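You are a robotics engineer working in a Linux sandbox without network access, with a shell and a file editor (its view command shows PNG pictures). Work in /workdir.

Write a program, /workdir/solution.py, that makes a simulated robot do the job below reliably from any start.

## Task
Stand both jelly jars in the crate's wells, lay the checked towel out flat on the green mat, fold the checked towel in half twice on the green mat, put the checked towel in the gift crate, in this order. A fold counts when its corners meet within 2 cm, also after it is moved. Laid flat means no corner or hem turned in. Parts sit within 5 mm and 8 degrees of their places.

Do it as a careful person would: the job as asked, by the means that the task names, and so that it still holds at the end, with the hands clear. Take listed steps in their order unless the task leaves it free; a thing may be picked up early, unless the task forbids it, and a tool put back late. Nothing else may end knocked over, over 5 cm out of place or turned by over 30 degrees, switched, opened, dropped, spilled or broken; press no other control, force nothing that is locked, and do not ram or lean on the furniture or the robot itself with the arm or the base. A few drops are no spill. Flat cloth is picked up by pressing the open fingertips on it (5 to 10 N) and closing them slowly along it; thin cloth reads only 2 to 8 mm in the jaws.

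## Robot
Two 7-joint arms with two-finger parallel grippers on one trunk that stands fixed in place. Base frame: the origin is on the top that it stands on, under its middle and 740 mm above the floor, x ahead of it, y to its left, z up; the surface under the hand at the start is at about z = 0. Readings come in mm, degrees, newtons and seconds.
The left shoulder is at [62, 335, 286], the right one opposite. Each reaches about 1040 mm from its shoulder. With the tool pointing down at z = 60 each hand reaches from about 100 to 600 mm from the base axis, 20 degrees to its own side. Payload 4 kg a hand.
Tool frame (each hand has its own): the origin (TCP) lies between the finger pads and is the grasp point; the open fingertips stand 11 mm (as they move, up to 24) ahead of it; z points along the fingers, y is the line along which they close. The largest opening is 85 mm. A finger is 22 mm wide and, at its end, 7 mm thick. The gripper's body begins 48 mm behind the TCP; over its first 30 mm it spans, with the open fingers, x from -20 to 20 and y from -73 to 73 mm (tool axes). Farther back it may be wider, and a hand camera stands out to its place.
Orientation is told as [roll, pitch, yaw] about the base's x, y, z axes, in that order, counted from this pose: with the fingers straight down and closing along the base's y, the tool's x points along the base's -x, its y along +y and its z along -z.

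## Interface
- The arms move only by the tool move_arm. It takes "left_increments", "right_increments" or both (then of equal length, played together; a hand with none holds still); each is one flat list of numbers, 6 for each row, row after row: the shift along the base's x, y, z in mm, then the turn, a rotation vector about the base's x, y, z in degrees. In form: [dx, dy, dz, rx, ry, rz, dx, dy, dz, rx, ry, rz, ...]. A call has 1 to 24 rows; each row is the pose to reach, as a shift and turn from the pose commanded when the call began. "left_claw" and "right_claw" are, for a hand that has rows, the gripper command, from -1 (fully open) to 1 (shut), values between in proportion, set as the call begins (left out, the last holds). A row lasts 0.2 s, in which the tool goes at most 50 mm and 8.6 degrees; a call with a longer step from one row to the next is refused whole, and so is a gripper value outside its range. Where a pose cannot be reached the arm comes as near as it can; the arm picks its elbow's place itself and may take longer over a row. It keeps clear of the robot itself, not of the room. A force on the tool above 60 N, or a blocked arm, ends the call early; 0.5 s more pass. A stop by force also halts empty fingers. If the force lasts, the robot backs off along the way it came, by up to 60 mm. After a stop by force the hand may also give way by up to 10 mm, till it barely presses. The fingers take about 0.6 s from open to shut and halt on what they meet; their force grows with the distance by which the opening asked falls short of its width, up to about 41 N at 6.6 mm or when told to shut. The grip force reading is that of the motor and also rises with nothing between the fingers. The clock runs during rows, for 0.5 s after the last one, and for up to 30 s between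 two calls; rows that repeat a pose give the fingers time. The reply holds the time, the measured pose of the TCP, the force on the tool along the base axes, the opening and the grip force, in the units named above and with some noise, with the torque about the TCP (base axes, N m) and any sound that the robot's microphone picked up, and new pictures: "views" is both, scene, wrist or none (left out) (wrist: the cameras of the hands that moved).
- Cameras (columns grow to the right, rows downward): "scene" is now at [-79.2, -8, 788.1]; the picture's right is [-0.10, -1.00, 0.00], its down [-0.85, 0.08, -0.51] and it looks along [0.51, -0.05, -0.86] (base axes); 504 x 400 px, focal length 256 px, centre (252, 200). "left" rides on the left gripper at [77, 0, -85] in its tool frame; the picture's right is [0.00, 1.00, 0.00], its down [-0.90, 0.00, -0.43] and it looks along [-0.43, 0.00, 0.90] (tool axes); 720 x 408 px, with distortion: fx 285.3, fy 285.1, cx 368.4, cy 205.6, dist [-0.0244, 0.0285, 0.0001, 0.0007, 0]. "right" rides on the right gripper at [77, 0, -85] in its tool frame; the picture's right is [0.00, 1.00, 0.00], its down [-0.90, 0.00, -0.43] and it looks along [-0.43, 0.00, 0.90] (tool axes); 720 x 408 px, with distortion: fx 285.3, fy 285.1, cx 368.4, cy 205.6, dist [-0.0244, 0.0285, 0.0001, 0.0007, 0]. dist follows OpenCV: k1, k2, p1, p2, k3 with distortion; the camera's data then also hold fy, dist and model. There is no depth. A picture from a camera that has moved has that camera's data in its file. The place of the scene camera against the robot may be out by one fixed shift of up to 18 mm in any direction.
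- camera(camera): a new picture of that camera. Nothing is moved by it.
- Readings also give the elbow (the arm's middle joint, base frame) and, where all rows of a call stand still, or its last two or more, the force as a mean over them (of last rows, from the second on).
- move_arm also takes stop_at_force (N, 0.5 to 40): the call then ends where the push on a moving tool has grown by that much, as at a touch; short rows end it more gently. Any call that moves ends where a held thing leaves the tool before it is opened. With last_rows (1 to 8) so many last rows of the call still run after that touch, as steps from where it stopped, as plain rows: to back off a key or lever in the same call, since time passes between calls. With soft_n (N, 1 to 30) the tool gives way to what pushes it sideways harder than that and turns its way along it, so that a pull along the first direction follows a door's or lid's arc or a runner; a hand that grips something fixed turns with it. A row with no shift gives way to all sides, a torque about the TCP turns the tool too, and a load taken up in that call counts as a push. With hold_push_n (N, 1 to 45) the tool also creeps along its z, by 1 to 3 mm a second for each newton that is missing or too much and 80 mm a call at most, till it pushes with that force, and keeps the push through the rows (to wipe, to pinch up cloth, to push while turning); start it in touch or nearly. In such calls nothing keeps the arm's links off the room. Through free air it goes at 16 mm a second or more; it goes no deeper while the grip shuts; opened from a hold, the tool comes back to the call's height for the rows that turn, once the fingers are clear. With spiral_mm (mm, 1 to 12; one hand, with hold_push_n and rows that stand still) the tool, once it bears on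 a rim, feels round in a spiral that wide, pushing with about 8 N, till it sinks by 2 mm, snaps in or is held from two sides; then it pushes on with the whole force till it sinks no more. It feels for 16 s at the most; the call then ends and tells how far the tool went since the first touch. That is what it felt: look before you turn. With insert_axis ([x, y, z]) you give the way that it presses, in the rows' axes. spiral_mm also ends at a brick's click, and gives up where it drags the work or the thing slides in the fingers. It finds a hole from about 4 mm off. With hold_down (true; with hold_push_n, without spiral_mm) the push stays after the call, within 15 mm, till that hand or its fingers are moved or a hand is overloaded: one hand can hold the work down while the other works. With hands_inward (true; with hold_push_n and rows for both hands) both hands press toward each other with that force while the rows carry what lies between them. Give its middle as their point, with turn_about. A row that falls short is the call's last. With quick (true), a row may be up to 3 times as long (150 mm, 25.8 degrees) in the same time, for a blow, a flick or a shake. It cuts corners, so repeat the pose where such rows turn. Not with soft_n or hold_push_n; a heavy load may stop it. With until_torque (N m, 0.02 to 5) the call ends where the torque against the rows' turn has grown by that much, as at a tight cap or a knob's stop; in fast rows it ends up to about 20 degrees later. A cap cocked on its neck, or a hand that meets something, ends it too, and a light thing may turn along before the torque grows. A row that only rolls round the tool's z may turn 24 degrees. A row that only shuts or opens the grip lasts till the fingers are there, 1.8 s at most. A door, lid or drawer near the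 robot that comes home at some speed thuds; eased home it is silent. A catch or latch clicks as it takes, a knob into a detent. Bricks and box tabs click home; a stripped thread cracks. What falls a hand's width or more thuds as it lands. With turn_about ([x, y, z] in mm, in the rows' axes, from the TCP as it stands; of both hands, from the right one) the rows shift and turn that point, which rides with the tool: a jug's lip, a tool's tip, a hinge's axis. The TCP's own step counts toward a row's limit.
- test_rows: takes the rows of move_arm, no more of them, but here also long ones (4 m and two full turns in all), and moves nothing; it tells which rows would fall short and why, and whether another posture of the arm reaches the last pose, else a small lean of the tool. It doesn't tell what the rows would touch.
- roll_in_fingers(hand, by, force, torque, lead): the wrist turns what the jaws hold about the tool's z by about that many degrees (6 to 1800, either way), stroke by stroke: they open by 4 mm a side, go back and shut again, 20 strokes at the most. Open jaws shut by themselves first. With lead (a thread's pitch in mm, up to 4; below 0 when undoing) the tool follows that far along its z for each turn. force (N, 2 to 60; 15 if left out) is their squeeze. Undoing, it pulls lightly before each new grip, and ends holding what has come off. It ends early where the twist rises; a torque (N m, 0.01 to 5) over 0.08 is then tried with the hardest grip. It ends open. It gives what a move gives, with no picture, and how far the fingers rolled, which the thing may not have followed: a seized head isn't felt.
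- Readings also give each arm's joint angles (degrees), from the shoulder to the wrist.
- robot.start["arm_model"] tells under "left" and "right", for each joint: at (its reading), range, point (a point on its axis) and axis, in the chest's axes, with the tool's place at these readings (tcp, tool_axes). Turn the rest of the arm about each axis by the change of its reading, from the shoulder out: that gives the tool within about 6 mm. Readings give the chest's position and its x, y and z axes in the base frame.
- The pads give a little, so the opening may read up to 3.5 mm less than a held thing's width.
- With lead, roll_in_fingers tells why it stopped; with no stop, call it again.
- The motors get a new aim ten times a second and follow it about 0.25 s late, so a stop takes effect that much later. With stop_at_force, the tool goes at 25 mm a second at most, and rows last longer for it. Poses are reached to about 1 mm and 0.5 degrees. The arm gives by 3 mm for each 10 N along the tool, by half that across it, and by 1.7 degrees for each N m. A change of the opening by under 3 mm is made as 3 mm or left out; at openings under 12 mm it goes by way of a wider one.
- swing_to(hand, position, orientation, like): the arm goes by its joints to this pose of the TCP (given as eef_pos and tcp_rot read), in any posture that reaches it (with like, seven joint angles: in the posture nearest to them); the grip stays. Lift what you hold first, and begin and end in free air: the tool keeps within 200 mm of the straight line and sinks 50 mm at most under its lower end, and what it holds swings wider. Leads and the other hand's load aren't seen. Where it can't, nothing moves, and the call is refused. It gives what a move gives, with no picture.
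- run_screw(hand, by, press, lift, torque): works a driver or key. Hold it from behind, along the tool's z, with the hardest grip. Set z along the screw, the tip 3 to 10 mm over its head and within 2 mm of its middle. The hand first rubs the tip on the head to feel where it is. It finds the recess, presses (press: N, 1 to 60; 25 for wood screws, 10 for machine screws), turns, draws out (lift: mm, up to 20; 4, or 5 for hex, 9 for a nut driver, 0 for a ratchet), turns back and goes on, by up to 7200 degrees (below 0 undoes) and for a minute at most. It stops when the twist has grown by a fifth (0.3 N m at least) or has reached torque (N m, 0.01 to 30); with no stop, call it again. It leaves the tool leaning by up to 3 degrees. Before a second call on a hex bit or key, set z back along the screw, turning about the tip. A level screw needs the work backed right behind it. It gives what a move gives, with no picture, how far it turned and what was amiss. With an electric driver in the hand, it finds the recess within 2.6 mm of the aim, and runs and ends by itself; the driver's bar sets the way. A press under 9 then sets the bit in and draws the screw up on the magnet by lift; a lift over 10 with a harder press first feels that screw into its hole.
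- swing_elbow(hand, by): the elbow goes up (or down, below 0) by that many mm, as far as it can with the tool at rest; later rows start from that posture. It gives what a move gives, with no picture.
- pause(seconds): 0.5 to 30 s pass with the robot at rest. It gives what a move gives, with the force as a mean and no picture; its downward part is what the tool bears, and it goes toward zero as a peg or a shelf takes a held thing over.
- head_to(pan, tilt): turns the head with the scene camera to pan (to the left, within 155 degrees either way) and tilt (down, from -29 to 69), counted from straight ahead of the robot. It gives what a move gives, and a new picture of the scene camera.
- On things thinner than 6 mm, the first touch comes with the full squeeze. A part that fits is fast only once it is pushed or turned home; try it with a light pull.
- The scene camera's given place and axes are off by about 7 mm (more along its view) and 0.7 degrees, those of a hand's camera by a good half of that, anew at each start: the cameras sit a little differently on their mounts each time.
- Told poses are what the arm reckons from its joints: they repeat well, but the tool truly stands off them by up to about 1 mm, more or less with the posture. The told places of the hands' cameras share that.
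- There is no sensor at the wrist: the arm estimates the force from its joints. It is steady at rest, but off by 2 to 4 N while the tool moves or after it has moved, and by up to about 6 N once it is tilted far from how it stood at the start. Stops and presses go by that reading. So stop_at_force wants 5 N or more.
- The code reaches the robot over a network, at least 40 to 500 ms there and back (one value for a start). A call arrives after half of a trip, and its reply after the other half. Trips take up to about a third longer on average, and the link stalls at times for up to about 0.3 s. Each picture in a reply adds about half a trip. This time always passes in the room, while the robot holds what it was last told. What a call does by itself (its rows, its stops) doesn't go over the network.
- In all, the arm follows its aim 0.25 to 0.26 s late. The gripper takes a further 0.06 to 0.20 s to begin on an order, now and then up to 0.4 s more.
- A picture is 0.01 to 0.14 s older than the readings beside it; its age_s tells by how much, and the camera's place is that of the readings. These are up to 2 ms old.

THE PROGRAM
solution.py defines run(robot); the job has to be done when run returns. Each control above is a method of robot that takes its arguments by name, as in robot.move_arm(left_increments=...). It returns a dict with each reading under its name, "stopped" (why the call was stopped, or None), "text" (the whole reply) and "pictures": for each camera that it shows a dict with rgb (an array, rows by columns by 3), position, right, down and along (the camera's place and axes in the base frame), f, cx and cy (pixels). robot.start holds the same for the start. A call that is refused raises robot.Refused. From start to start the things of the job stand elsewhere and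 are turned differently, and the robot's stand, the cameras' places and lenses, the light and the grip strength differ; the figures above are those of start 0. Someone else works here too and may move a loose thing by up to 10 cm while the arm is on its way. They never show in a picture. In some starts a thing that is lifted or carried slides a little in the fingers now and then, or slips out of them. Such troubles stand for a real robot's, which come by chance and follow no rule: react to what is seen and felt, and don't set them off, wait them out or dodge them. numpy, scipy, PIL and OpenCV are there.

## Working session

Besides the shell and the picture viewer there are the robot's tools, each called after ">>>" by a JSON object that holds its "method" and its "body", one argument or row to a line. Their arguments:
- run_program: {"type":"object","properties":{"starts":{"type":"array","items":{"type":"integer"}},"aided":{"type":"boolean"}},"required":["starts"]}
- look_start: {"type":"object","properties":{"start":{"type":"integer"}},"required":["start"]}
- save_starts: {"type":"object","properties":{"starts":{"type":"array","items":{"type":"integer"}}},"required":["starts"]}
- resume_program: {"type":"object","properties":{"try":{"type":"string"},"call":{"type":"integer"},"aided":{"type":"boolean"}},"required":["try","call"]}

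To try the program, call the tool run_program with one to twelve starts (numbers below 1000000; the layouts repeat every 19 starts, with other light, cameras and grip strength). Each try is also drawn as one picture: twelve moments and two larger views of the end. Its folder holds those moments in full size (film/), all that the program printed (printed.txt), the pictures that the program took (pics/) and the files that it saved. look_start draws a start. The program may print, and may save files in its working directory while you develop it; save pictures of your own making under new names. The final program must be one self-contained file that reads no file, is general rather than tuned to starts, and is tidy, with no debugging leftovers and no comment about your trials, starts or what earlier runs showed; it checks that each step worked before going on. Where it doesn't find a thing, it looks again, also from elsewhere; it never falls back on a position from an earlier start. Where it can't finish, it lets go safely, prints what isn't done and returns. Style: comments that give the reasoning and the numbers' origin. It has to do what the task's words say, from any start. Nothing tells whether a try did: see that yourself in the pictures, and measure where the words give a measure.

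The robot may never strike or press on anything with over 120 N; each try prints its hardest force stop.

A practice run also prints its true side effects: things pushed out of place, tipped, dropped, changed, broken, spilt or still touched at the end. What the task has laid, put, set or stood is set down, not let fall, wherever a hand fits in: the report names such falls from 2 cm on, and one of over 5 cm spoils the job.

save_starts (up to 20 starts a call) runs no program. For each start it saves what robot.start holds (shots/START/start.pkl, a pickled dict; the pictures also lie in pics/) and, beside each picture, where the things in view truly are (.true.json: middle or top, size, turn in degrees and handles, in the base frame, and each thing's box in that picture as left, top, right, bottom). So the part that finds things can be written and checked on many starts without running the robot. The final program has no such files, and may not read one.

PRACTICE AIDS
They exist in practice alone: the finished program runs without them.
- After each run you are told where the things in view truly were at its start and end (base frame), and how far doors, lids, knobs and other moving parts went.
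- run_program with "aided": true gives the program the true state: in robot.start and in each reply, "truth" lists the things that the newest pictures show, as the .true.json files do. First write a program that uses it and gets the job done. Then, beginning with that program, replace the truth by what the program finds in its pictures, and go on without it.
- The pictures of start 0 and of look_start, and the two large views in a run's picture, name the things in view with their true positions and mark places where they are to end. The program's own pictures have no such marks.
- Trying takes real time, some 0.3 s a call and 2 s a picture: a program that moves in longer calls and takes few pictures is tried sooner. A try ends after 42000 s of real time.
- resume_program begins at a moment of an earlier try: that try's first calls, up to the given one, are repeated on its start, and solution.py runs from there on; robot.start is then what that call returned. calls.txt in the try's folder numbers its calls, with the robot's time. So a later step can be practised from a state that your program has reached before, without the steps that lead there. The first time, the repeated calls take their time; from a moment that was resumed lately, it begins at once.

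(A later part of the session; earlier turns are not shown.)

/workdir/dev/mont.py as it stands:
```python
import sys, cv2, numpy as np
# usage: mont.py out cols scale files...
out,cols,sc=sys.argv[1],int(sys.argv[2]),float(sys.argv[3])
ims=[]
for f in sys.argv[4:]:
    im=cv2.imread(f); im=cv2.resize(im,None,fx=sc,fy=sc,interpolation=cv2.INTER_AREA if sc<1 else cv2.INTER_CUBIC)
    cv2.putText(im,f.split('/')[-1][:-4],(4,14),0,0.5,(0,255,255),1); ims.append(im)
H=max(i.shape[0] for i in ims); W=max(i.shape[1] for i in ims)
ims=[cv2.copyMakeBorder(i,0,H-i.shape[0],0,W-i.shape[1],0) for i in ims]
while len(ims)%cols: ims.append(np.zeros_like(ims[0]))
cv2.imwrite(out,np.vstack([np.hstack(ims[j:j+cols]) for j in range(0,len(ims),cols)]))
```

```bash
cd /workdir && cat dev/build.sh dev/b4.py dev/var.py dev/w0.py dev/w9lib.py dev/w9.py; ls dev
```

```text
#!/bin/bash
# build.sh [setup file]: with a setup file, a development build
cd /workdir
if [ -n "$1" ]; then cat src/*.py dev/draw.py dev/hook.py $1 > solution.py; else cat src/*.py > solution.py; fi
python3 -m py_compile solution.py && wc -l solution.py
def setup(k):
    global DEV_VIEWS, DEV_SCENE
    DEV_VIEWS, DEV_SCENE = "wrist", None
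    V["stow"] = k % 2; _S["cap"] = 3700
    _S["sum"].append(f"k{k} v{k % 2}")
_stow = Folder.stow
def stow(self):
    _S["cap"] += 500
    _stow(self); c = np.array(_S["truth"]["checked towel"]["own_corners"], float); _S["sum"].append(f"END {dist(c[:, None], c).max():.0f}")
Folder.stow = stow
_reach = Folder.check_reach
def check_reach(self, *a):
    try: _reach(self, *a)
    except Setback: _S["sum"].append("REACH?")
Folder.check_reach = check_reach
def variant(n):
    import os
    for k in range(n):
        try:
            os.mkdir(f"/workdir/dev/lock/{k}"); _S["sum"].append(f"variant {k} at {time.strftime('%T')}"); _log("variant", k); return k
        except FileExistsError: pass
def resumed(mat, crate, left, right, edge=-298.5):
    def survey(self):
        self.boxes.update({MAT: np.array(mat), CRATE: np.array(crate)})
        self.mounts.update(left=np.array(left), right=np.array(right)); self.edge = edge
    Bench.survey = survey
    Jars.stand_both = lambda self: None
def begin(robot, where=(25, 8), z=3.0):
    arms = Arms(robot); bench = Bench(arms); cloth = Cloth(bench); bench.survey()
    towel = bench.towel_in(bench.view("right"), placed(bench.mat, where), z); note("towel", towel)
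    bench.park()
    return arms, bench, cloth, Folder(cloth, towel)
def setup(k):
    global DEV_VIEWS, DEV_SCENE
    DEV_VIEWS, DEV_SCENE = "wrist", "both"
    resumed([284.7,-270,0],[303,135.9,0],[-0.8,0.9,-3.3,0.2,-0.4,0],[-0.9,-0.2,5,-0.3,-0.1,-0.2])
def DEV_CHECK(limit):
    c = np.array(_S["truth"]["checked towel"]["own_corners"], float)
    if dist(c[:, None], c).max() > limit: raise Setback("corners apart")
SURVEYS = {248: ([283.6,-220.8,0.1],[301.4,186,0],[-2.4,-2.3,0.5,-0.1,-0.2,-0.1],[-0.5,1.2,-3.3,-0.1,0.1,0.2],-298.4),
           256: ([283.4,-221.3,-0.1],[302.3,184.4,-0.2],[-0.1,1.3,6.3,0.1,0.1,-0.3],[1,0,-5.6,0,0.1,0.2],-297.7),
           258: ([234.4,-270.4,0.2],[251.6,135.4,0.1],[-4,-2.9,5.5,0.4,-0.6,-0.4],[2.5,1.3,-2.9,-0.5,-0.2,0.1],-299.2),
           255: ([285,-320.3,0.1],[303,85.5,0],[-1.6,5,-5.2,0.8,-0.2,0.1],[6.4,1.5,-1.3,0.1,0.2,0],-298.3)}
def which(robot): return 0
def spread_now():
    c = np.array(_S["truth"]["checked towel"]["own_corners"], float); return dist(c[:, None], c).max()
def astride(pose, inward, opening, z, thick=4):
    tilt = min(np.degrees(thick / (opening + 7)), 8)
    return hand_pose(pose[:2] - opening / 2 * inward, z, pose[3], pose[4:] - tilt * inward)
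def straddle(arms, bench, folder, bite, press, thick=4, steps=(0.22, 0.45, 0.7, 1)):
    square = folder.towel
    near, far, _, _ = square.quad()
    inward = left_of(unit(far - near)); apex = square.inside_edge((near + far) / 2, inward, 0)
    note("apex", apex, "bite", bite, "press", press)
    pose = level_pair({"right": apex + bite * inward}, 0, {"right": bearing(inward) - 270})["right"]
    wide = bite + 6
    arms.move(arms.over({"left": bench.aside(), "right": astride(pose, inward, wide, 70, thick)}), {"right": wide})
    arms.move({"right": [touching(astride(pose, inward, wide, 0, thick), 4)]}, step=35)
    arms.press(["right"], press)
    for closed in steps:
        arms.move({"right": [astride(pose, inward, wide * (1 - closed), arms.pose("right")[2], thick)]}, {"right": wide * (1 - closed)},
                  rest=1 + 2 * (closed == 1), hold_push_n=press, views="wrist" if closed == 1 else None)
    return pose, apex, inward
def lay_back(arms, bench, folder, rim, along):
    yaw = arms.pose("right")[3]
    up = [hand_pose(rim + on * along, z, yaw, lean * along) for on, z, lean in PEEL]
    end = rim + 215 * along
    down = [hand_pose(end + (45 - x) * along, z - 3, yaw, -lean * along) for x, z, lean in INTO_BAY[1:]]
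    folder.follow([{"right": up + down[:2]}], 25)
    folder.follow([{"right": down[2:]}], 16)
    arms.move({"right": [shifted(arms.pose("right"), -8 * along)]}, {"right": 30}, rest=2)
    arms.move({"right": [shifted(arms.pose("right"), z=TRAVEL)]}, step=25)
    frame = np.array([95, 0]) + np.array([105, 140]) * [(-1, -1), (-1, 1), (1, -1), (1, 1)]
    folder.towel = bench.look_at_towel(placed(bench.mat, frame), 10.0); note("towel", folder.towel)
def two_hand(arms, bench, folder, form, side=-42, bite=24, lift=34, inward_by=5, deep=24, opening=50, lean=50, z=8):
    square = folder.towel
    near, far, _, _ = square.quad()
    inward = left_of(unit(far - near)); ahead = unit(far - near)
    apex = square.inside_edge((near + far) / 2, inward, 0)
    spot = square.inside_edge(apex + side * ahead, inward, 0)
    def shovel(by, w, height=z): return jaw_pose(apex + by * inward, height, bearing(inward) - 270, -lean * inward, w)
    if form == 2:
        pose = leaned_into_reach("left", hand_pose(spot + bite * inward, 0, bearing(inward) - 90)); wide = bite + 6
        note("left", pose)
        arms.move(arms.over({"left": astride(pose, inward, wide, 60), "right": shovel(-50, opening, 30)}), {"left": wide, "right": opening})
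        arms.move({"left": [touching(astride(pose, inward, wide, 0), 8)]}, step=35)
        arms.press(["left"], 6)
        for w, rest in ((wide / 2, 1), (0, 3)):
            arms.move({"left": [astride(pose, inward, w, arms.pose("left")[2])]}, {"left": w}, rest=rest, hold_push_n=6, views="wrist" if w == 0 else None)
    else:
        pose = hand_pose(spot + bite * inward, 0, bearing(inward), 30 * inward); wide = 30
        arms.move(arms.over({"left": shifted(pose, z=60), "right": shovel(-50, opening, 30)}), {"left": wide, "right": opening})
        arms.move({"left": [touching(pose, 8)]}, step=35)
        arms.press(["left"], 7)
        arms.move({"left": []}, {"left": 0}, rest=3, hold_push_n=7, views="wrist")
    arms.move({"left": [shifted(arms.pose("left"), inward_by * inward, lift)], "right": [shovel(-20, opening)]}, step=12, rest=1, views="wrist")
    arms.move({"right": [shovel(deep, opening)]}, step=8, rest=1, views="wrist")
    arms.move({"left": [shifted(arms.pose("left"), z=lift - 6)], "right": []}, {"left": 30}, rest=2, views="wrist")
    arms.move({"left": [shifted(arms.pose("left"), 30 * inward, 150)]}, step=30)
    for w in np.linspace(opening, 0, 5)[1:]:
        arms.move({"right": [shovel(deep, w)]}, {"right": w}, rest=1 + 2 * (w == 0), views="wrist" if w == 0 else None)
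    arms.move(arms.over({"left": bench.aside()}))
    return apex + deep * inward, inward
def lay_back(arms, bench, folder, start, along):
    yaw = arms.pose("right")[3]
    up = [hand_pose(start + on * along, z, yaw, lean * along) for on, z, lean in PEEL]
    end = folder.rim_beyond(start, along) + 215 * along
    down = [hand_pose(end + (45 - x) * along, z - 3, yaw, -lean * along) for x, z, lean in INTO_BAY[1:]]
    folder.follow([{"right": up}], 25)
    folder.follow([{"right": down[:2]}], 25)
    folder.follow([{"right": down[2:]}], 16)
    arms.move({"right": [shifted(arms.pose("right"), -8 * along)]}, {"right": 30}, rest=2)
    arms.move({"right": [shifted(arms.pose("right"), z=TRAVEL)]}, step=25)
    frame = np.array([95, 0]) + np.array([105, 140]) * [(-1, -1), (-1, 1), (1, -1), (1, 1)]
    folder.towel = bench.look_at_towel(placed(bench.mat, frame), 10.0); note("towel", folder.towel)
def nose(arms, bench, folder, inset, opening, press, over=26, yaw=-180, lean=0):
    square = folder.towel
    near, far, _, _ = square.quad()
    inward = left_of(unit(far - near)); apex = square.inside_edge((near + far) / 2, inward, 0)
    note("apex", apex, "inset", inset, "opening", opening, "press", press)
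    pose = hand_pose(apex + inset * inward, 0, bearing(inward) + yaw, lean * inward)
    arms.move(arms.over({"left": bench.aside(), "right": shifted(pose, z=60)}), {"right": opening})
    arms.move({"right": [touching(pose, 6)]}, step=35)
    arms.press(["right"], press)
    arms.move({"right": []}, {"right": 0}, rest=4, hold_push_n=press, views="wrist")
    along = heading(bench.mat[2] + 90)
    rim = folder.rim_beyond(apex, along)
    end = hand_pose(rim + (inset - over) * along, 14, bearing(along) + yaw, lean * along)
    folder.follow([{"right": [shifted(arms.pose("right"), z=14), shifted(arms.pose("right"), -60 * along, 14)]}], 16)
    folder.follow([{"right": [end]}], 16)
    arms.move({"right": []}, {"right": opening + 10}, rest=2, views="wrist")
    arms.move({"right": [shifted(arms.pose("right"), -20 * along, 40)]}, step=25)
    folder.scoop(rim, along)
    yaw = arms.pose("right")[3]
    folder.follow([{"right": [hand_pose(rim + on * along, z, yaw, lean * along) for on, z, lean in PEEL]}], 25)
def layers():
    c = np.array(_S["truth"]["checked towel"]["own_corners"], float)
    return c[ORDER]
ORDER = [2, 3, 0, 1]
def nip_drag(arms, bench, folder, over=33, bite=29):
    global NIP
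    NIP = bite
    square = folder.towel
    near, far, _, _ = square.quad()
    inward, along = left_of(unit(far - near)), heading(bench.mat[2] + 90)
    apex = square.inside_edge((near + far) / 2, inward, 0)
    pose = level_pair({"right": apex + NIP * inward}, 0, {"right": bearing(inward) - 270})["right"]
    rim = folder.rim_beyond(apex, along)
    arms.move(arms.over({"left": bench.aside()}))
    end = hand_pose(rim + (bite - over) * along, 12, bearing(along) - 270)
    folder.nip(pose, inward)
    folder.follow([{"right": [shifted(arms.pose("right"), z=12), end]}], 16)
    return rim, along, end
def stroke(arms, start, by, press=3, opening=0):
    pose = hand_pose(start, 0, -180)
    arms.move(arms.over({"right": shifted(pose, z=50)}), {"right": opening})
    arms.move({"right": [shifted(pose, z=14)]}, step=25)
    arms.move({"right": []}, rest=4, hold_push_n=press)
    arms.move({"right": [shifted(arms.pose("right"), by)]}, step=6, views="wrist")
    arms.move({"right": [shifted(arms.pose("right"), z=60)]}, step=25, views="wrist")
def hang(arms, folder, rim, along):
    folder.scoop(rim, along)
    yaw = arms.pose("right")[3]
    folder.follow([{"right": [hand_pose(rim + on * along, z, yaw, lean * along) for on, z, lean in PEEL]}], 25)
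def setup(k):
    global DEV_VIEWS, DEV_SCENE
    DEV_VIEWS, DEV_SCENE = "wrist", None
    resumed(*SURVEYS[248])
def _run(robot):
    arms, bench, cloth, folder = begin(robot, (95, 0), 10.0)
    rim, along, end = nip_drag(arms, bench, folder)
    arms.move({"right": [shifted(end, -14 * along)]}, {"right": 36}, rest=2, views="wrist")
    for _ in range(2):
        c = layers(); off = (c[:2].mean(0) - c[3])[:2]
        if np.linalg.norm(off) < 5: break
        stroke(arms, np.array([380, c[3, 1] - 30]), off)
    hang(arms, folder, rim, along)
b1.py
b2.py
b3.py
b4.py
brief.sh
build.sh
cl.py
draw.py
ds.py
e1.py
e2.py
e3.py
e4.py
folds.py
hook.py
kin.py
last.sh
lays.py
lg.py
lock
m4.py
mock.py
mock2.py
mont.py
old_towel.py
ov.py
ov2.py
res.sh
s5.py
s6.py
s7.py
s8.py
s9.py
s_tmp.py
seq.py
short.sh
show.sh
src_031
src_037
src_045
src_065
src_085
src_old
stows.py
tcal.py
tcal2.py
tcorner.py
tedge.py
tflat.py
tflat2.py
tlid.py
tm.py
tq.py
trank.py
tseat.py
tseg.py
tsq.py
tstripe.py
ttow.py
var.py
vl.py
w0.py
w1.py
w2.py
w3.py
w4.py
w5.py
w6lib.py
w7.py
w8.py
w9.py
w9lib.py
x10.py
x11.py
x12.py
x13.py
x8.py
x9.py
xlib.py
y1.py
y1b.py
y2.py
y3.py
ylib.py
z1.py
z2.py
zoom.py
```

```bash
cd /workdir && cat dev/hook.py dev/short.sh dev/res.sh dev/ds.py dev/tsq.py; ls runs | tail -30; nproc; free -g
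```

```text
# ================================================================ development only
import builtins, json, time, traceback
np.set_printoptions(precision=1, suppress=True, linewidth=250)
_LOG = open("log.txt", "w")
_S = {"n": 0, "truth": {}, "sum": [], "t": 0, "k": 0, "t0": time.time(), "cap": 1e9}
def _log(*a): builtins.print(*a, file=_LOG, flush=True)
def print(*a):
    _log("PRINT", *a); _S["sum"].append(" ".join(map(str, a))[:110])
def _truth_line():
    t = _S["truth"].get("checked towel")
    if not t: return ""
    c = np.array(t["own_corners"], float); d = dist(c[:, None], c)
    return f"open {t['lies_open']} top {t['top_z']} own {c.astype(int).tolist()} d03 {d[0,3]:.0f} d12 {d[1,2]:.0f} d01 {d[0,1]:.0f} d23 {d[2,3]:.0f} dmax {d.max():.0f}"
def note(*a):
    if a[0] == "towel":
        t = a[1]; tr = _S["truth"].get("checked towel", {}); _S["k"] += 1
        im = draw(t, tr.get("own_corners", []))
        cv2.putText(im, f"{_S['n']} a{t.area/436/297:.2f} {tr.get('lies_open','')}", (100, 130), 0, .6, (0, 255, 255), 2)
        cv2.imwrite(f"t{_S['k']:02d}_{_S['n']:03d}.png", im)
        _log("TOWEL", _S["n"], f"area {t.area/436/297:.2f}", _truth_line())
        c = np.array(tr.get("own_corners", np.zeros((4, 3))), float); d = dist(c[:, None], c)
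        _S["sum"].append(f"{t.area/436/297:.2f}" + (f"[{d[0,3]:.0f},{d[1,2]:.0f},{d[0,1]:.0f},{d[2,3]:.0f}]" if d[0, 3] + d[1, 2] < 150 and tr and _S["k"] > 1 else ""))
    else: _log("NOTE", *a)
class _Proxy:
    def __init__(s, robot):
        s.r, s.start, s.Refused = robot, robot.start, robot.Refused; s.arms = Arms(s); s.keep(robot.start)
    def keep(s, st):
        for t in st.get("truth") or []: _S["truth"][t["name"]] = t
    def __getattr__(s, name):
        def call(**k):
            import sys
            f = sys._getframe(1); names = []
            while f and len(names) < 4:
                names.append(f.f_code.co_name); f = f.f_back
            tag = ".".join([n for n in names if n not in ("move", "can_follow", "call", "run", "_run", "follow")][:2][::-1])
            if time.time() - _S["t0"] > _S["cap"]: raise KeyError("wall cap")
            st = getattr(s.r, name)(**k); _S["n"] += 1
            if name == "test_rows":
                _log(_S["n"], "test", st["text"][:260]); return st
            s.keep(st)
            if "time" in st: s.arms.reading = st; _S["t"] = st["time"]
            opts = {a: (round(float(b), 2) if isinstance(b, float) else b) for a, b in k.items() if "increments" not in a and a != "views"}
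            _log(_S["n"], tag, "t", _S["t"], opts or "", "STOP " + st["stopped"][:60] if st.get("stopped") else "",
                 *[f"{h[0]}:{s.arms.pose(h)} F{st[h+'_contact_force']} w{st[h+'_grip_width']} {np.round(st[h+'_torque'][:2], 2).tolist() if 'hold_push_n' in k else ''} q{np.array(st[h+'_joint angles'])[[0,1,2,4,6]].astype(int)}" for h in HANDS if h + "_increments" in k])
            for c, p in (st.get("pictures") or {}).items():
                cv2.imwrite(f"p{_S['n']:03d}_{tag.split('.')[-1]}_{c}.png", np.asarray(p["rgb"])[..., ::-1])
                json.dump({"cam": {a: np.array(b).tolist() for a, b in p.items() if a != "rgb"}, "truth": st.get("truth")},
                          open(f"p{_S['n']:03d}_{tag.split('.')[-1]}_{c}.json", "w"))
            if st.get("pictures") and st.get("truth") and "look" not in tag and "try_move" not in tag and "pick" not in tag: _log("      ", _truth_line())
            return st
        return call
STARTS={(569,264):0,(537,324):1,(558,366):2,(414,348):3,(558,291):4,(276,435):5,(602,305):6,(473,343):7,(602,107):8,(477,364):9,(503,331):10,(503,233):11,(502,411):12,(398,402):13,(352,363):14,(379,381):15,(236,285):16,(469,362):16,(262,369):17,(502,362):18}
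def which(robot):
    for t in robot.start.get('truth') or []:
        if 'jar' in t['name'] and tuple(int(v) for v in t['centre'][:2]) in STARTS: return STARTS[tuple(int(v) for v in t['centre'][:2])]
_run = run
def run(robot):
    t0 = time.time()
    try:
        setup(which(robot))
        _run(_Proxy(robot))
    except Exception:
        _log(traceback.format_exc()); _S["sum"].append(traceback.format_exc()[-400:])
    builtins.print(" | ".join(_S["sum"]), f"| sim {_S['t']:.0f}s wall {time.time()-t0:.0f}s")
def resumed(mat, crate, left, right):
    def survey(self):
        self.boxes.update({MAT: np.array(mat), CRATE: np.array(crate)})
        self.mounts.update(left=np.array(left), right=np.array(right))
    Bench.survey = survey
    Jars.stand_both = lambda self: None
#!/bin/bash
# short.sh run...: truth lines and grip widths only
cd /workdir; for r in "$@"; do echo "== $r"; awk '/ r:\[/{match($0,/ r:\[[^]]*\]/); p=substr($0,RSTART,RLENGTH); n=split($0,a," w"); w=a[n]; sub(/ .*/,"",w); last=$1" "$2 p " w" w} /^ +open/{print last " |" $0} /TOWEL|PRINT|NOTE|Setback/{print}' runs/$r/log.txt | sed -E 's/ +/ /g; s/\[ /[/g; s/, /,/g; s/ d03.*dmax/ max/; s/open [0-9.]+ //' | cut -c1-190; done
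#!/bin/bash
cd /workdir; dev/show.sh | grep -v -E "^[0-9]+ [a-zA-Z_.]*(look|park)" | cut -c1-170 | sed -E 's/ d03.*dmax/ max/; s/^ open [0-9.]+ top ([0-9]+)\.0 own/    top \1/; s/ t [0-9.]+ / /'; r=$(ls runs | tail -1); python3 dev/mont.py view/m.png 3 0.6 $(ls runs/$r/p*_${1:-right}.png | tail -${2:-9})
import sys,glob,json,cv2,re,numpy as np,types,os
np.set_printoptions(precision=1,suppress=True,linewidth=200)
M=types.ModuleType('m'); exec(''.join(open(f).read() for f in sorted(glob.glob('/workdir/src/[012]*.py'))),M.__dict__)
def mount_of(run,cam='right'):
    L=open(f'/workdir/runs/{run}/log.txt').read()
    m=re.search(r"'%s': array\(\[(.*?)\]"%cam,L); return np.array(eval('['+m[1]+']')) if m else np.array([-0.9,-0.2,5,-0.3,-0.1,-0.2])
def picture(f):
    J=json.load(open(f[:-4]+'.json')); p=J['cam']; p['rgb']=cv2.imread(f)[...,::-1]; return p,J['truth']
def load(run,call,z,cam='right'):
    fs=[f for f in sorted(glob.glob(f'/workdir/runs/{run}/p*_{cam}.png')) if int(f.split('/')[-1][1:4])<=call]; f=fs[-1]
    p,T=picture(f); v=M.View(p,cam,mount_of(run,cam))
    t=[t for t in T if 'towel' in t['name']][0]
    cr=[c for c in T if c['name']=='gift crate']; keep=[(np.r_[cr[-1]['centre'][:2],0.],M.CRATE.size+24)] if cr and 'centre' in cr[-1] and cam=='right' else []
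    return M.Towel(v,t['centre'][:2],z,keep),np.array(t['own_corners'],float),t
def looks(pattern,lo,hi):
    for run in sorted(glob.glob('/workdir/runs/'+pattern)):
        run=run.split('/')[-1]
        if not os.path.exists(f'/workdir/runs/{run}/log.txt'): continue
        for call,a in re.findall(r'TOWEL (\d+) area (\S+)',open(f'/workdir/runs/{run}/log.txt').read()):
            if lo<=float(a)<=hi: yield run,int(call),float(a)
import sys; sys.path.insert(0,'/workdir/dev'); from ds import *
def edge_keep(run):
    L=open(f'/workdir/runs/{run}/log.txt').read()
    l=[x for x in L.split('\n') if x.startswith('NOTE survey')]
    if not l: return None
    mat=np.array(re.findall(r'\] \[(.*?)\]',l[0])[0].split(),float); e=re.search(r'felt edge (\S+) (\S+)',L)
    return mat,float(e[1])+float(e[2])
def load2(run,call,z):
    fs=[f for f in sorted(glob.glob(f'/workdir/runs/{run}/p*_right.png')) if int(f.split('/')[-1][1:4])<=call]; f=fs[-1]
    p,T=picture(f); v=M.View(p,'right',mount_of(run)); mat,edge=edge_keep(run)
    t=[t for t in T if 'towel' in t['name']][0]
    keep=[(np.r_[mat[:2]+(18,405),0],M.CRATE.size+24),(np.r_[M.placed(mat,(0,edge-500)),mat[2]],(2000,1000))]
    return M.Towel(v,t['centre'][:2],z,keep),np.array(t['own_corners'],float)
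for run in sorted(glob.glob('/workdir/runs/'+sys.argv[1])):
    run=run.split('/')[-1]; ls=list(looks(run,0,2))
    for i,(r,call,a) in enumerate(ls):
        if i and ls[i-1][2]>.96 and .4<a<.55:
            flat,c=load2(run,ls[i-1][1],3.); d=c[:,:2]-c[:,:2].mean(0); order=np.argsort(np.arctan2(d[:,1],d[:,0]))
            fs=[flat.first_stripes(k) for k in range(4)]
            strip,c=load2(run,call,6.); c=c[order]; q=strip.quad(); sides=M.dist(q,np.roll(q,-1,0)); lack=np.array([M.dist(strip.line,p).min() for p in q])
            t2=strip.top_corner(2,fs[2])
            print(run[4:],'strip',sides,lack,'skew %.1f'%((q[1]-q[2])@M.unit(q[2]-q[3])),'q2-B0',q[2]-c[3,:2],'t2-T1',t2-c[2,:2],'|q2-t2| %.0f'%M.dist(q[2],t2),'r%.0f l%.0f'%(M.dist(c[0],c[1]),M.dist(c[2],c[3])))
            if i+1<len(ls) and .2<ls[i+1][2]<.3:
                sq,c=load2(run,ls[i+1][1],10.); c=c[order]; s=sq.quad(); t0=sq.top_corner(2,fs[0]); P=np.array([q[2],t2,s[2],t0])
                print('     square',M.dist(s,np.roll(s,-1,0)),'t0-B3',t0-c[0,:2],'rel t0',(P-t0).round().astype(int).tolist(),'est %.0f'%M.dist(P[:,None],P).max(),'true %.0f'%M.dist(c[:,None],c).max(),'xy %.0f'%M.dist(c[:,None,:2],c[:,:2]).max(),(c[:,:2]-c[0,:2]).astype(int).tolist())
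086_start228
086_start229
086_start230
086_start231
086_start232
086_start235
086_start236
086_start238
086_start239
086_start241
086_start242
086_start243
087_start247
087_start248
087_start251
087_start252
087_start253
087_start255
087_start256
087_start258
087_start259
087_start261
087_start263
087_start264
088_start248
089_start248
090_start248
091_start248
092_start248
093_start248
2
               total        used        free      shared  buff/cache   available
Mem:               3           0           3           0           0           3
Swap:              0           0           0
```

```bash
cd /workdir && for d in runs/087*; do echo "== $d"; tail -n 3 $d/printed.txt | cut -c1-900; done
```

```text
== runs/087_start247
                                           ^^^^^^^^^^^^^^^^^^^^^^^^^^
KeyError: 'wall cap'
 | sim 543s wall 3719s
== runs/087_start248
k1 v1 | 0.17 | Trying the towel again: the towel slipped from the fingers | 0.33 | 0.78 | 0.91 | 0.96 | 1.00 | 0.47 | 0.24[5,10,8,6] | END 32 | sim 435s wall 2648s
== runs/087_start251
k4 v0 | 0.20 | 0.40 | 0.46 | 0.88 | 0.86 | 0.93 | 0.92 | 0.96 | 0.91 | 0.97 | 0.47 | 0.24[6,9,1,5] | END 50 | sim 603s wall 3666s
== runs/087_start252
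                                           ^^^^^^^^^^^^^^^^^^^^^^^^^^
KeyError: 'wall cap'
 | sim 596s wall 3706s
== runs/087_start253
k6 v0 | 0.22 | 0.66 | 0.81 | 0.87 | 0.98 | 0.95 | 0.98 | 0.47 | 0.24[10,14,14,8] | END 41 | sim 526s wall 3097s
== runs/087_start255
k8 v0 | 0.28 | 0.42 | 0.56 | 0.84 | 0.87 | 0.95 | 0.99 | 0.46 | 0.25[9,9,3,8] | END 13 | sim 491s wall 3057s
== runs/087_start256
k9 v1 | 0.23 | 0.51 | 0.68 | 0.73 | 0.75 | 0.88 | 0.95 | 0.84 | 0.92 | 0.99 | 0.47 | 0.25[6,5,8,4] | END 26 | sim 634s wall 3996s
== runs/087_start258
k11 v1 | 0.23 | 0.64 | 0.82 | Trying the towel again: stopped in row 5 (left hand): the held thing left the tool; the commanded pose is now  | 0.77 | 0.77 | 0.98 | 0.90 | 0.96 | Trying the towel again: stopped in row 2 (right hand): the held thing left the tool; the commanded pose is now | 0.99 | 0.46 | 0.24[8,7,8,6] | END 29 | sim 609s wall 3637s
== runs/087_start259
                                           ^^^^^^^^^^^^^^^^^^^^^^^^^^
KeyError: 'wall cap'
 | sim 607s wall 3745s
== runs/087_start261
                                           ^^^^^^^^^^^^^^^^^^^^^^^^^^
KeyError: 'wall cap'
 | sim 592s wall 3729s
== runs/087_start263
                                           ^^^^^^^^^^^^^^^^^^^^^^^^^^
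KeyError: 'wall cap'
 | sim 638s wall 3708s
== runs/087_start264
                ~~^~~
TypeError: unsupported operand type(s) for %: 'NoneType' and 'int'
 | sim 0s wall 0s
```

```bash
cd /workdir && for d in runs/087_start{247,252,259,261,263} runs/086*; do echo "== $d"; head -n 1 $d/printed.txt | cut -c1-700; done; cat dev/lays.py
```

```text
== runs/087_start247
k0 v0 | 0.19 | 0.70 | Trying the towel again: stopped in row 18 (left hand): the arm was blocked (hand on the other arm); the comman | 0.70 | 0.87 | Trying the towel again: the towel slipped from the fingers | 0.31 | 0.55 | Trying the towel again: the towel slipped from the fingers | 0.33 | 0.34 | 0.55 | 0.64 | 0.82 |              ^^^^^^^^^^^^^^^^^^^^^^^^^^^^^^^^^^^^^^^^^^^^
== runs/087_start252
k5 v1 | Trying a jar again: stopped in row 3 (left hand): the held thing left the tool; the commanded pose is now the  | 0.20 | 0.44 | 0.49 | 0.88 | 0.83 | 0.93 | Trying the towel again: the towel slipped from the fingers | 0.40 | 0.81 | 0.85 | 0.92 | 0.99 | ^^^^^^^^^^^^^^^^^^^^^^^^^^^^^^^^^^^^^^^^^^^^^^^^^^^^^^^^^
== runs/087_start259
k12 v0 | 0.23 | 0.44 | 0.56 | Trying the towel again: the towel slipped from the fingers | 0.33 | 0.86 | 0.84 | 0.86 | 0.93 | 0.96 | 0.98 | 0.95 | 0.95 | 0.95 | 0.95 | (*args, **options)
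== runs/087_start261
k14 v0 | 0.21 | 0.48 | Trying the towel again: the towel slipped from the fingers | 0.31 | 0.89 | 0.84 | Trying the towel again: the towel slipped from the fingers | 0.39 | 0.57 | 0.76 | 0.84 | 0.96 | Trying the towel again: stopped in row 2 (right hand): the held thing left the tool; the commanded pose is now | 0.99 | ~~~~~~~~~~^^^^^^^^^^^^^^^^^^^^^^^^^^^^^^^^^^^^^^^^^^^^^^^
== runs/087_start263
k16 v0 | 0.21 | 0.72 | 0.84 | 0.94 | 0.99 | 0.46 | 0.24[6,16,14,5] | Beginning the towel again: the fold is not even | 0.26[6,16,14,5] | 0.56 | 0.96 | 0.94 | 0.88 | 0.99 | 0.46 | L)]})
== runs/086_start228
k0 v0 | 0.19 | 0.57 | 0.86 | 0.91 | 1.00 | 0.47 | 0.25[20,11,13,8] | Beginning the towel again: the arms cannot follow the fold | Not done: the towel is not folded in the crate | sim 342s wall 2104s
== runs/086_start229
k1 v1 | 0.18 | 0.55 | 0.89 | 0.82 | 0.96 | 1.00 | 0.48 | 0.25[4,8,4,5] | Beginning the towel again: the arms cannot follow the fold | Not done: the towel is not folded in the crate | sim 418s wall 2502s
== runs/086_start230
k2 v0 | 0.18 | 0.65 | 0.87 | 0.96 | 0.98 | 0.49 | Beginning the towel again: the fold is not even | Not done: the towel is not folded in the crate | sim 309s wall 1956s
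== runs/086_start231
k3 v1 | 0.20 | Trying the towel again: the towel slipped from the fingers | Letting go here: stopped in row 5 (left hand): the held thing left the tool; the commanded pose is now the mea | 0.20 | 0.65 | 0.83 | 0.95 | 0.99 | 0.50 | 0.25[15,9,10,7] | Beginning the towel again: the arms cannot follow the fold | Not done: the towel is not folded in the crate | sim 395s wall 2487s
== runs/086_start232
k4 v0 | 0.20 | 0.45 | 0.53 | 0.81 | 0.85 | 0.96 | 0.99 | 0.49 | 0.25[11,14,4,5] | Beginning the towel again: the arms cannot follow the fold | Not done: the towel is not folded in the crate | sim 473s wall 2830s
== runs/086_start235
k7 v1 | Trying a jar again: stopped in row 3 (left hand): the held thing left the tool; the commanded pose is now the  | 0.23 | 0.59 | 0.70 | 0.93 | 0.98 | 0.48 | 0.25[14,15,17,5] | Beginning the towel again: the arms cannot follow the fold | Not done: the towel is not folded in the crate | sim 423s wall 2471s
== runs/086_start236
k8 v0 | 0.28 | 0.70 | 0.77 | 0.91 | 0.99 | 0.48 | 0.25[14,12,5,4] | Beginning the towel again: the arms cannot follow the fold | Not done: the towel is not folded in the crate | sim 375s wall 2215s
== runs/086_start238
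k10 v0 | 0.21 | 0.59 | 0.90 | 0.96 | 0.99 | 0.47 | Beginning the towel again: the fold is not even | Not done: the towel is not folded in the crate | sim 329s wall 2052s
== runs/086_start239
k11 v1 | 0.23 | 0.52 | 0.53 | 0.60 | 0.93 | 0.86 | Trying the towel again: stopped in row 2 (right hand): the held thing left the tool; the commanded pose is now | 0.98 | 0.48 | 0.24[5,10,4,6] | Beginning the towel again: the arms cannot follow the fold | Not done: the towel is not folded in the crate | sim 465s wall 2828s
== runs/086_start241
k13 v1 | 0.19 | 0.44 | 0.67 | 0.76 | 0.94 | Trying the towel again: the towel slipped from the fingers | 0.43 | 0.53 | 0.78 | 0.85 | 0.85 | 0.90 | 0.99 | 0.48 | 0.25[22,47,16,41] | Beginning the towel again: the arms cannot follow the fold | Not done: the towel is not folded in the crate | sim 675s wall 4475s
== runs/086_start242
k14 v0 | 0.21 | 0.47 | 0.86 | 0.93 | 1.00 | 0.49 | 0.25[14,11,8,7] | Beginning the towel again: the arms cannot follow the fold | Not done: the towel is not folded in the crate | sim 361s wall 2160s
== runs/086_start243
k15 v1 | 0.21 | 0.58 | 0.73 | 0.97 | 0.93 | 0.99 | 0.49 | 0.25[9,8,3,4] | Beginning the towel again: the arms cannot follow the fold | Not done: the towel is not folded in the crate | sim 418s wall 2502s
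import sys,re
# one line per lay
for run in sys.argv[1:]:
    print(run); cur=None; out=[]
    for l in open(f'/workdir/runs/{run}/log.txt'):
        l=re.sub(' +',' ',l.rstrip()).replace('[ ','[').replace('.]',']').replace('. ',' ')
        if l.startswith('TOWEL'): cur=[f" {l.split()[1]} a{l.split()[3]}"]; out.append(cur); nf=0
        elif cur is None: continue
        elif l.startswith('NOTE option'):
            if l.endswith('False'): nf+=1
            else: cur.append((f'x{nf} ' if nf else '')+l[12:-5].replace('turn ','t').replace('way ','w').replace('drop ','d').replace('yaws ','').replace('.0 ',' ').replace(', ',','))
        elif 'slide_home' in l and 'push' in l: cur.append('SLIDE')
        elif re.match(r'\d+ \S*trail t', l) and 'TRAIL' not in cur: cur.append('TRAIL')
        elif l.startswith('NOTE quad') and float(l.split()[-1])>.9: cur.append('lack'+','.join(str(round(float(v))) for v in re.search(r'lacking \[(.*?)\]',l)[1].split()))
        elif l.startswith('NOTE span'): cur.append('sp'+'>'.join(str(round(float(v))) for v in l.split()[2:4]))
        elif l.startswith('PRINT'): cur.append('!'+l[30:].replace('stopped in ','').replace('the held thing left the tool','LEFT')[:34])
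        elif re.match(r'\d+ \S*pinch t \S+ (STOP.*?)?[lr]:',l): cur.append('w'+'/'.join(re.findall(r' w(\S+)',l)))
    for c in out: print(' '.join(c))
```

```bash
cd /workdir && cat dev/stows.py; python3 dev/stows.py 087_start{248,251,253,255,256,258}; dev/short.sh 093_start248
```

```text
import sys,re,numpy as np
# layers B0 T1 T2 B3; each row: B0's place, then the others relative to it
for run in sys.argv[1:]:
    L=open(f'/workdir/runs/{run}/log.txt').read().split('\n'); order=None; on=False; print(run)
    for l in L:
        m=re.match(r'(\d+) (\S+) t ',l)
        if m:
            p=re.search(r' r:\[(.*?)\]',l); w=re.findall(r' w(\S+)',l); name=m[2]
            last=f"{m[1]} {name.split('.')[-1][:8]:8s} {np.array(p[1].split(),float)[:3].round().astype(int).tolist() if p else ''} w{w[-1] if w else ''}".replace(', ',',')
        if re.match('NOTE (nipped|apart)|PRINT',l) and on: print('   ',l[:100])
        o=re.search(r'top (\S+) own (.*?\]\])',l)
        if not o: continue
        c=np.array(eval(o[2]),float)
        if l.startswith('TOWEL'):
            a=float(l.split()[3])
            if a>.96: d=c[:,:2]-c[:,:2].mean(0); order=np.argsort(np.arctan2(d[:,1],d[:,0]))[::-1]
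            on=order is not None and .22<a<.28 and np.linalg.norm(c[:,None]-c,axis=-1).max()<60
            if order is None and len(sys.argv)>1 and .22<a<.28 and 'start7' in run: order=np.arange(4); on=True
        if not on: continue
        c=c[order].astype(int); D=np.linalg.norm(c[:,None]-c,axis=-1)
        print(f"  {'look' if l.startswith('TOWEL') else last:38s}",str(c[0].tolist()).replace(' ',''),str((c[1:]-c[0]).tolist()).replace(' ',''),f'max{D.max():.0f} top{float(o[1]):.0f}')
087_start248
  look                                   [439,-105,3] [[4,-4,0],[5,1,2],[5,-6,6]] max10 top18
    NOTE apart 10.29821666463568
  159 nip      [378,-286,10] w2.8        [439,-101,3] [[4,-3,1],[5,3,2],[5,-5,6]] max9 top37
    NOTE nipped 2.8
  160 stow     [374,-288,22] w2.8        [439,-101,3] [[4,-3,1],[5,3,2],[5,-7,6]] max11 top47
  161 stow     [374,-131,295] w2.8       [419,-158,85] [[0,9,0],[-12,42,-2],[12,39,26]] max48 top314
  162 stow     [95,187,214] w2.8         [104,226,3] [[-7,4,1],[-42,9,4],[-36,22,31]] max52 top231
  163 stow     [292,186,70] w2.8         [136,220,24] [[-2,33,19],[-3,14,27],[13,32,16]] max38 top86
  164 stow     [346,186,22] w2.8         [148,252,6] [[-1,2,2],[-7,-16,3],[20,2,8]] max33 top40
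  166 stow     [354,186,140] w30.0       [148,252,6] [[-1,2,2],[-7,-16,3],[19,2,8]] max32 top32
087_start251
  look                                   [444,-157,3] [[1,0,1],[3,1,7],[2,-4,8]] max9 top18
    NOTE apart 8.581230389223204
  214 nip      [376,-344,6] w3.7         [444,-156,3] [[2,1,1],[3,3,6],[5,-13,6]] max16 top22
    NOTE nipped 3.7
  215 stow     [374,-572,10] w2.3        [429,-353,4] [[2,-1,2],[-11,-11,5],[-2,-34,5]] max34 top27
  216 stow     [377,-587,12] w36.3       [429,-354,4] [[2,-1,1],[-11,-11,5],[-2,-34,5]] max34 top23
  218 scoop    [375,-547,-13] w66.5      [429,-354,4] [[2,-1,1],[-11,-11,5],[-2,-34,5]] max34 top23
  219 scoop    [376,-547,26] w66.5       [429,-354,4] [[2,-1,1],[-11,-11,5],[-2,-34,5]] max34 top23
  224 scoop    [376,-570,8] w3.7         [429,-355,4] [[2,-1,2],[-11,-11,5],[0,-36,5]] max36 top26
  225 stow     [376,-411,278] w2.8       [416,-419,63] [[8,1,-4],[-13,8,-1],[9,15,34]] max42 top297
  227 stow     [97,136,213] w2.8         [100,177,5] [[-7,9,-4],[-17,-14,-4],[-24,12,32]] max45 top231
  228 stow     [293,135,70] w2.8         [136,184,36] [[1,4,6],[5,-21,10],[14,13,-26]] max50 top86
  229 stow     [346,135,23] w2.8         [142,185,8] [[0,5,1],[1,-20,6],[37,13,0]] max49 top41
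  231 stow     [355,136,140] w29.9       [145,186,8] [[-1,4,1],[0,-20,7],[37,13,0]] max50 top27
087_start253
  look                                   [442,-102,5] [[5,-6,1],[-2,0,6],[2,-13,5]] max14 top18
    NOTE apart 12.040588161736709
  173 nip      [382,-292,9] w6.1         [442,-99,3] [[6,-5,2],[-1,1,7],[3,-12,7]] max14 top30
    NOTE nipped 6.1
  174 stow     [382,-520,12] w4.0        [438,-311,3] [[6,-5,3],[-5,-1,7],[4,-30,7]] max31 top36
  175 stow     [380,-537,9] w35.9        [438,-313,3] [[6,-6,3],[-5,-1,7],[4,-31,7]] max32 top23
  177 scoop    [382,-496,-13] w65.9      [438,-313,3] [[6,-6,3],[-5,-1,7],[4,-31,7]] max32 top23
  178 scoop    [382,-497,26] w65.9       [438,-313,3] [[6,-6,3],[-5,-1,7],[4,-31,7]] max32 top29
  183 scoop    [381,-520,5] w4.4         [438,-313,3] [[6,-6,3],[-7,-2,7],[5,-36,7]] max37 top29
  184 stow     [382,-360,279] w3.6       [442,-378,72] [[2,9,0],[-17,28,-6],[-2,35,32]] max47 top302
  186 stow     [99,186,214] w3.6         [116,230,4] [[-6,8,1],[-35,1,-2],[-28,16,38]] max50 top235
  187 stow     [293,186,70] w3.6         [136,253,21] [[0,2,3],[5,-15,14],[24,3,-8]] max34 top90
  188 stow     [348,186,22] w4.0         [155,252,7] [[-1,2,2],[-4,-15,8],[33,3,6]] max41 top45
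  190 stow     [356,185,140] w30.0       [155,252,7] [[-1,2,2],[-4,-15,8],[33,3,6]] max41 top32
087_start255
  look                                   [446,-206,3] [[-2,0,2],[5,1,7],[-3,0,9]] max9 top22
    NOTE apart 8.17129630483857
  178 nip      [381,-394,6] w6.0         [446,-207,3] [[-2,0,2],[5,1,6],[-3,2,8]] max9 top28
    NOTE nipped 6.0
  179 stow     [380,-621,10] w5.5        [449,-428,3] [[-2,0,2],[6,-2,7],[-1,-2,8]] max10 top30
  180 stow     [381,-636,12] w36.5       [449,-429,3] [[-2,0,2],[6,-2,7],[-2,-2,8]] max10 top20
  182 scoop    [382,-596,-14] w66.5      [449,-429,3] [[-2,0,2],[6,-2,7],[-2,-2,8]] max10 top20
  183 scoop    [381,-596,26] w66.5       [449,-429,3] [[-2,0,2],[6,-2,7],[-2,-2,8]] max10 top21
  188 scoop    [382,-620,6] w6.5         [448,-431,3] [[-1,0,2],[7,-3,8],[-1,-3,9]] max11 top21
  189 stow     [380,-459,278] w4.3       [437,-454,84] [[2,2,0],[11,13,4],[7,14,6]] max17 top303
  191 stow     [98,85,214] w4.3          [82,141,19] [[-2,1,0],[-17,9,5],[-16,8,11]] max21 top236
  192 stow     [293,86,70] w4.3          [146,157,6] [[-3,-5,1],[0,6,5],[3,2,9]] max12 top90
  193 stow     [348,86,23] w4.3          [167,153,6] [[-3,-4,1],[0,7,5],[3,3,10]] max13 top46
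  195 stow     [356,86,141] w30.5        [170,152,6] [[-3,-4,1],[0,7,5],[3,3,10]] max13 top21
087_start256
  look                                   [443,-108,4] [[4,-2,0],[5,4,2],[2,-3,4]] max8 top19
    NOTE apart 6.86107940841203
  222 nip      [378,-297,6] w5.5         [443,-109,4] [[3,-2,1],[4,3,2],[-1,-11,4]] max15 top32
    NOTE nipped 5.5
  223 stow     [376,-296,25] w4.1        [443,-109,4] [[3,-2,1],[4,3,2],[0,-15,4]] max19 top46
  224 stow     [377,-135,295] w4.1       [441,-152,98] [[-4,6,-7],[-19,22,-10],[-38,29,5]] max48 top311
  225 stow     [98,184,214] w4.1         [110,251,15] [[-2,-2,-5],[-20,-8,-5],[-25,-26,7]] max37 top229
  226 stow     [293,185,70] w4.1         [145,266,8] [[-6,-5,0],[-4,-4,2],[6,-24,5]] max25 top86
  227 stow     [347,184,22] w4.1         [161,262,8] [[-5,-4,0],[-4,-4,2],[8,-24,5]] max26 top45
  229 stow     [355,184,141] w29.9       [161,262,8] [[-5,-4,0],[-4,-4,2],[8,-24,5]] max26 top42
087_start258
  look                                   [396,-156,3] [[3,-5,1],[0,2,1],[-1,-4,6]] max8 top19
    NOTE apart 7.847486033709037
  218 nip      [332,-341,7] w3.6         [396,-156,3] [[3,-4,1],[0,3,1],[-1,-6,6]] max10 top34
    NOTE nipped 3.6
  219 stow     [329,-342,24] w3.2        [396,-156,3] [[3,-4,1],[0,2,1],[-1,-6,7]] max10 top47
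  220 stow     [328,-184,295] w3.2       [365,-200,83] [[4,10,3],[0,25,2],[16,30,27]] max43 top315
  221 stow     [46,136,213] w3.2         [63,162,1] [[-9,10,4],[-30,16,4],[-31,28,31]] max52 top231
  222 stow     [242,136,71] w3.2         [86,190,25] [[2,0,8],[1,-12,15],[7,3,-4]] max25 top89
  223 stow     [296,136,22] w3.2         [93,188,6] [[0,1,4],[-2,-11,3],[22,4,8]] max29 top41
  225 stow     [304,136,140] w30.4       [93,188,6] [[0,1,4],[-2,-11,3],[22,4,8]] max29 top32
== 093_start248
TOWEL 0 area 0.24 top 18.0 own [[444,-104,5],[444,-111,9],[439,-105,3],[443,-109,3]] max 10
7 nip_drag.nip r:[378. -288.4 9.8 -179.9 -0.4 -8.6] w3.2 | top 36.0 own [[444,-100,5],[444,-108,9],[439,-103,3],[443,-106,4]] max 9
NOTE nipped 3.2
8 nip_drag r:[371.6 -525. 8.1 -179.8 0.6 0.2] w3.2 | top 36.0 own [[429,-324,6],[431,-341,9],[429,-324,3],[433,-328,4]] max 18
9 <module> r:[375.1 -536.6 11.3 -180.2 0.1 0.3] w36.0 | top 21.0 own [[429,-326,6],[431,-343,9],[429,-326,3],[433,-330,4]] max 18
13 stroke r:[379.8 -359.4 7.2 -179.9 -0.2 0.3] w0.0 | top 17.0 own [[430,-326,5],[430,-329,12],[429,-326,3],[434,-329,4]] max 10
14 stroke r:[379.6 -358.9 59.8 -179.9 -0.2 0.2] w0.0 | top 16.0 own [[430,-326,5],[430,-330,11],[429,-326,3],[434,-329,4]] max 9
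16 hang.scoop r:[375.2 -496.5 -13.2 -179.9 0.2 -51.9] w65.9 | top 16.0 own [[430,-326,5],[430,-330,11],[429,-326,3],[434,-329,4]] max 9
17 hang.scoop r:[375.3 -496.6 26.1 -179.9 0.2 -51.9] w65.9 | top 26.0 own [[430,-326,5],[430,-330,11],[429,-326,3],[434,-329,4]] max 9
22 hang.scoop r:[375.5 -520.5 6.6 -179.7 0.2 -52.6] w4.1 | top 33.0 own [[430,-330,5],[431,-336,11],[429,-331,3],[434,-334,4]] max 10
NOTE scooped 4.1
23 hang r:[374.5 -359.9 277.6 -180.1 -0.1 0.8] w4.1 | top 306.0 own [[428,-358,83],[432,-340,93],[429,-389,89],[429,-383,87]] max 49
```

```bash
cd /workdir && python3 dev/lays.py 087_start{247,251,252,259,261}
```

```text
087_start247
 35 a0.19 191 [489 -211] 0 [689 -415] 0 t-49 w1 d436 [195,-134] sp222>404
 54 a0.70 1462 [350 -284] 0.9 [516 73] 1 t-156 w1F d297 [239,-108] !row 18 (left hand): the arm was bl
 62 a0.70 1149 [350 -283] 1 [583 -453] 1 t-53 w-1 d436 [146,-25] sp240>259
 79 a0.87 1725 [666 -285] 1 [296 -297] 0.8 t88 w1F d297 [176,-177] !the towel slipped from the fingers TRAIL
 100 a0.31 312 [240 -110] 0 [666 -168] 0 t-82 w1 d297 [121,-127] sp374>410
 118 a0.55 617 [540 -23] 0 [380 -300] 1 t24 w-1 d436 [42,-135] !the towel slipped from the fingers TRAIL
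 138 a0.33 611 [271 -241] 1 [658 -94] 0 t-99 w-1 d297 [197,-42] sp368>425
 154 a0.34 380 [452 15] 0 [358 -456] 0 t11 w1 d297 [130,-148] sp422>431
 175 a0.55 734 [611 19] 0 [378 -110] 1 t50 w-1 d436 [147,-152] sp223>225
 191 a0.64 1572 [256 -288] 1 [604 -283] 1 t-92 w-1 d297 [160,0] sp290>356
 207 a0.82 1769 [580 5] 1 [590 -430] 0.9 t-1 w1F d297 [90,-95]
087_start251
 35 a0.20 TRAIL
 49 a0.40 636 [293 -321] 1 [557 -306] 0 t-87 w-1 d436 [186,10] sp246>249
 67 a0.46 1044 [525 -119] 1 [255 -53] 1 t104 w-1 d436 [150,-176] sp207>239
 85 a0.88 1682 [278 -32] 1 [659 -43] 1 t-88 w1F d297 [176,4] sp353>362
 101 a0.86 x1 1470 [293 -77] 0.8 [318 -477] 1 t-3 w-1 d297 [94,-86] sp364>364
 118 a0.93 lack5,4,2,11 1931 [564 -10] 1 [595 -446] 1 t-4 w1F d297 [93,-90] sp398>403
 134 a0.92 lack2,5,4,2 SLIDE
 142 a0.96 lack4,4,2,3 1845 [455 -40] 1 [456 -481] 1 t0 w1F d297 [92,-91] sp400>405
 158 a0.91 lack3,5,6,2 SLIDE
 166 a0.97 lack4,4,2,3
 187 a0.47 lack2,2,2,4
 205 a0.24 lack2,3,3,4
087_start252
 46 a0.20 141 [525 -267] 0 [666 -447] 0 t-48 w1 d436 [169,-151] sp172>429
 65 a0.44 557 [566 72] 0 [394 -217] 1 t19 w-1 d297 [150,-124] sp295>356
 81 a0.49 1115 [280 -395] 1 [565 -430] 1 t-84 w-1 d436 [157,0] sp223>250
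 97 a0.88 1531 [288 -286] 1 [676 -281] 1 t-91 w-1 d297 [180,2] sp351>378
 113 a0.83 1817 [593 6] 1 [599 -426] 1 t0 w1F d297 [102,-91] sp381>390
 130 a0.93 lack4,5,2,2 1269 [308 12] 0 [300 -417] 1 t-4 w-1 d297 [43,-95] !the towel slipped from the fingers TRAIL
 149 a0.40 301 [267 -23] 0 [669 -142] 0 t-75 w1 d297 [222,-92] sp357>357
 165 a0.81 x1 1591 [381 -31] 1 [389 -461] 1 t-1 w-1 d297 [96,-87] sp397>412
 182 a0.85 1927 [599 7] 1 [596 -421] 1 t0 w1F d297 [92,-86] sp395>408
 198 a0.92 lack4,6,8,2 SLIDE
 206 a0.99 lack2,2,5,2
087_start259
 34 a0.23 193 [445 -164] 0 [607 -388] 0 t-30 w1 d436 [53,-121] sp214>343
 52 a0.44 797 [468 -53] 0 [489 -404] 1 t-8 w-1 d297 [73,-80] sp315>348
 69 a0.56 821 [354 26] 0 [296 -387] 1 t2 w-1 d297 [32,-103] !the towel slipped from the fingers TRAIL
 88 a0.33 283 [265 -273] 0 [647 -125] 0 t-106 w1 d297 [140,-40] sp347>349
 106 a0.86 1193 [637 -64] 0 [598 -419] 1 t11 w1 d297 [82,-95] sp342>351
 122 a0.84 x1 1595 [312 -12] 1 [338 -435] 1 t-4 w-1 d297 [90,-94] sp391>391
 139 a0.86 1690 [595 -3] 1 [591 -431] 0.6 t0 w1F d297 [90,-88] sp396>400
 156 a0.93 lack5,11,4,3 SLIDE
 164 a0.96 lack1,2,2,3 1982 [456 3] 1 [453 -436] 1 t0 w1F d297 [90,-92] sp401>409
 180 a0.98 lack1,4,2,2 SLIDE
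 189 a0.95 lack2,2,2,2 1970 [453 7] 1 [451 -433] 1 t0 w1F d297 [90,-92] sp404>408
 205 a0.95 lack2,11,2,2 SLIDE
 213 a0.95 lack0,2,2,2 1093 [160 0] 1 [454 6] 1 t-91 w1 d436 [180,0] sp257>261
 231 a0.95 lack4,2,4,4 1710 [256 -6] 1 [687 -5] 0.5 t-90 w1F d297 [175,-9]
087_start261
 36 a0.21 172 [471 -228] 0 [692 -391] 0 t-59 w1 d436 [194,-126] sp213>384
 52 a0.48 1005 [492 4] 1 [424 -385] 1 t9 w-1 d297 [75,-111] !the towel slipped from the fingers TRAIL
 71 a0.31 295 [266 -135] 0 [672 -220] 0 t-82 w1 d297 [223,-107] sp348>355
 93 a0.89 x1 1503 [324 -73] 1 [376 -511] 1 t-7 w-1 d297 [93,-76] sp395>400
 110 a0.84 1943 [589 -65] 1 [577 -490] 1 t2 w1F d297 [80,-94] !the towel slipped from the fingers TRAIL
 128 a0.39 352 [184 -201] 0 [675 -193] 0 t-89 w1 d297 [82,-57] sp422>431
 150 a0.57 745 [599 -16] 0 [368 -162] 1 t47 w-1 d436 [147,-149] sp227>228
 167 a0.76 1204 [262 -340] 0 [612 -332] 1 t-95 w-1 d297 [178,6] sp326>371
 183 a0.84 1861 [579 -54] 1 [583 -487] 1 t-1 w1F d297 [91,-90] sp396>411
 199 a0.96 lack5,7,4,2 SLIDE !row 2 (right hand): LEFT; the comm
 212 a0.99 lack7,4,2,4
```

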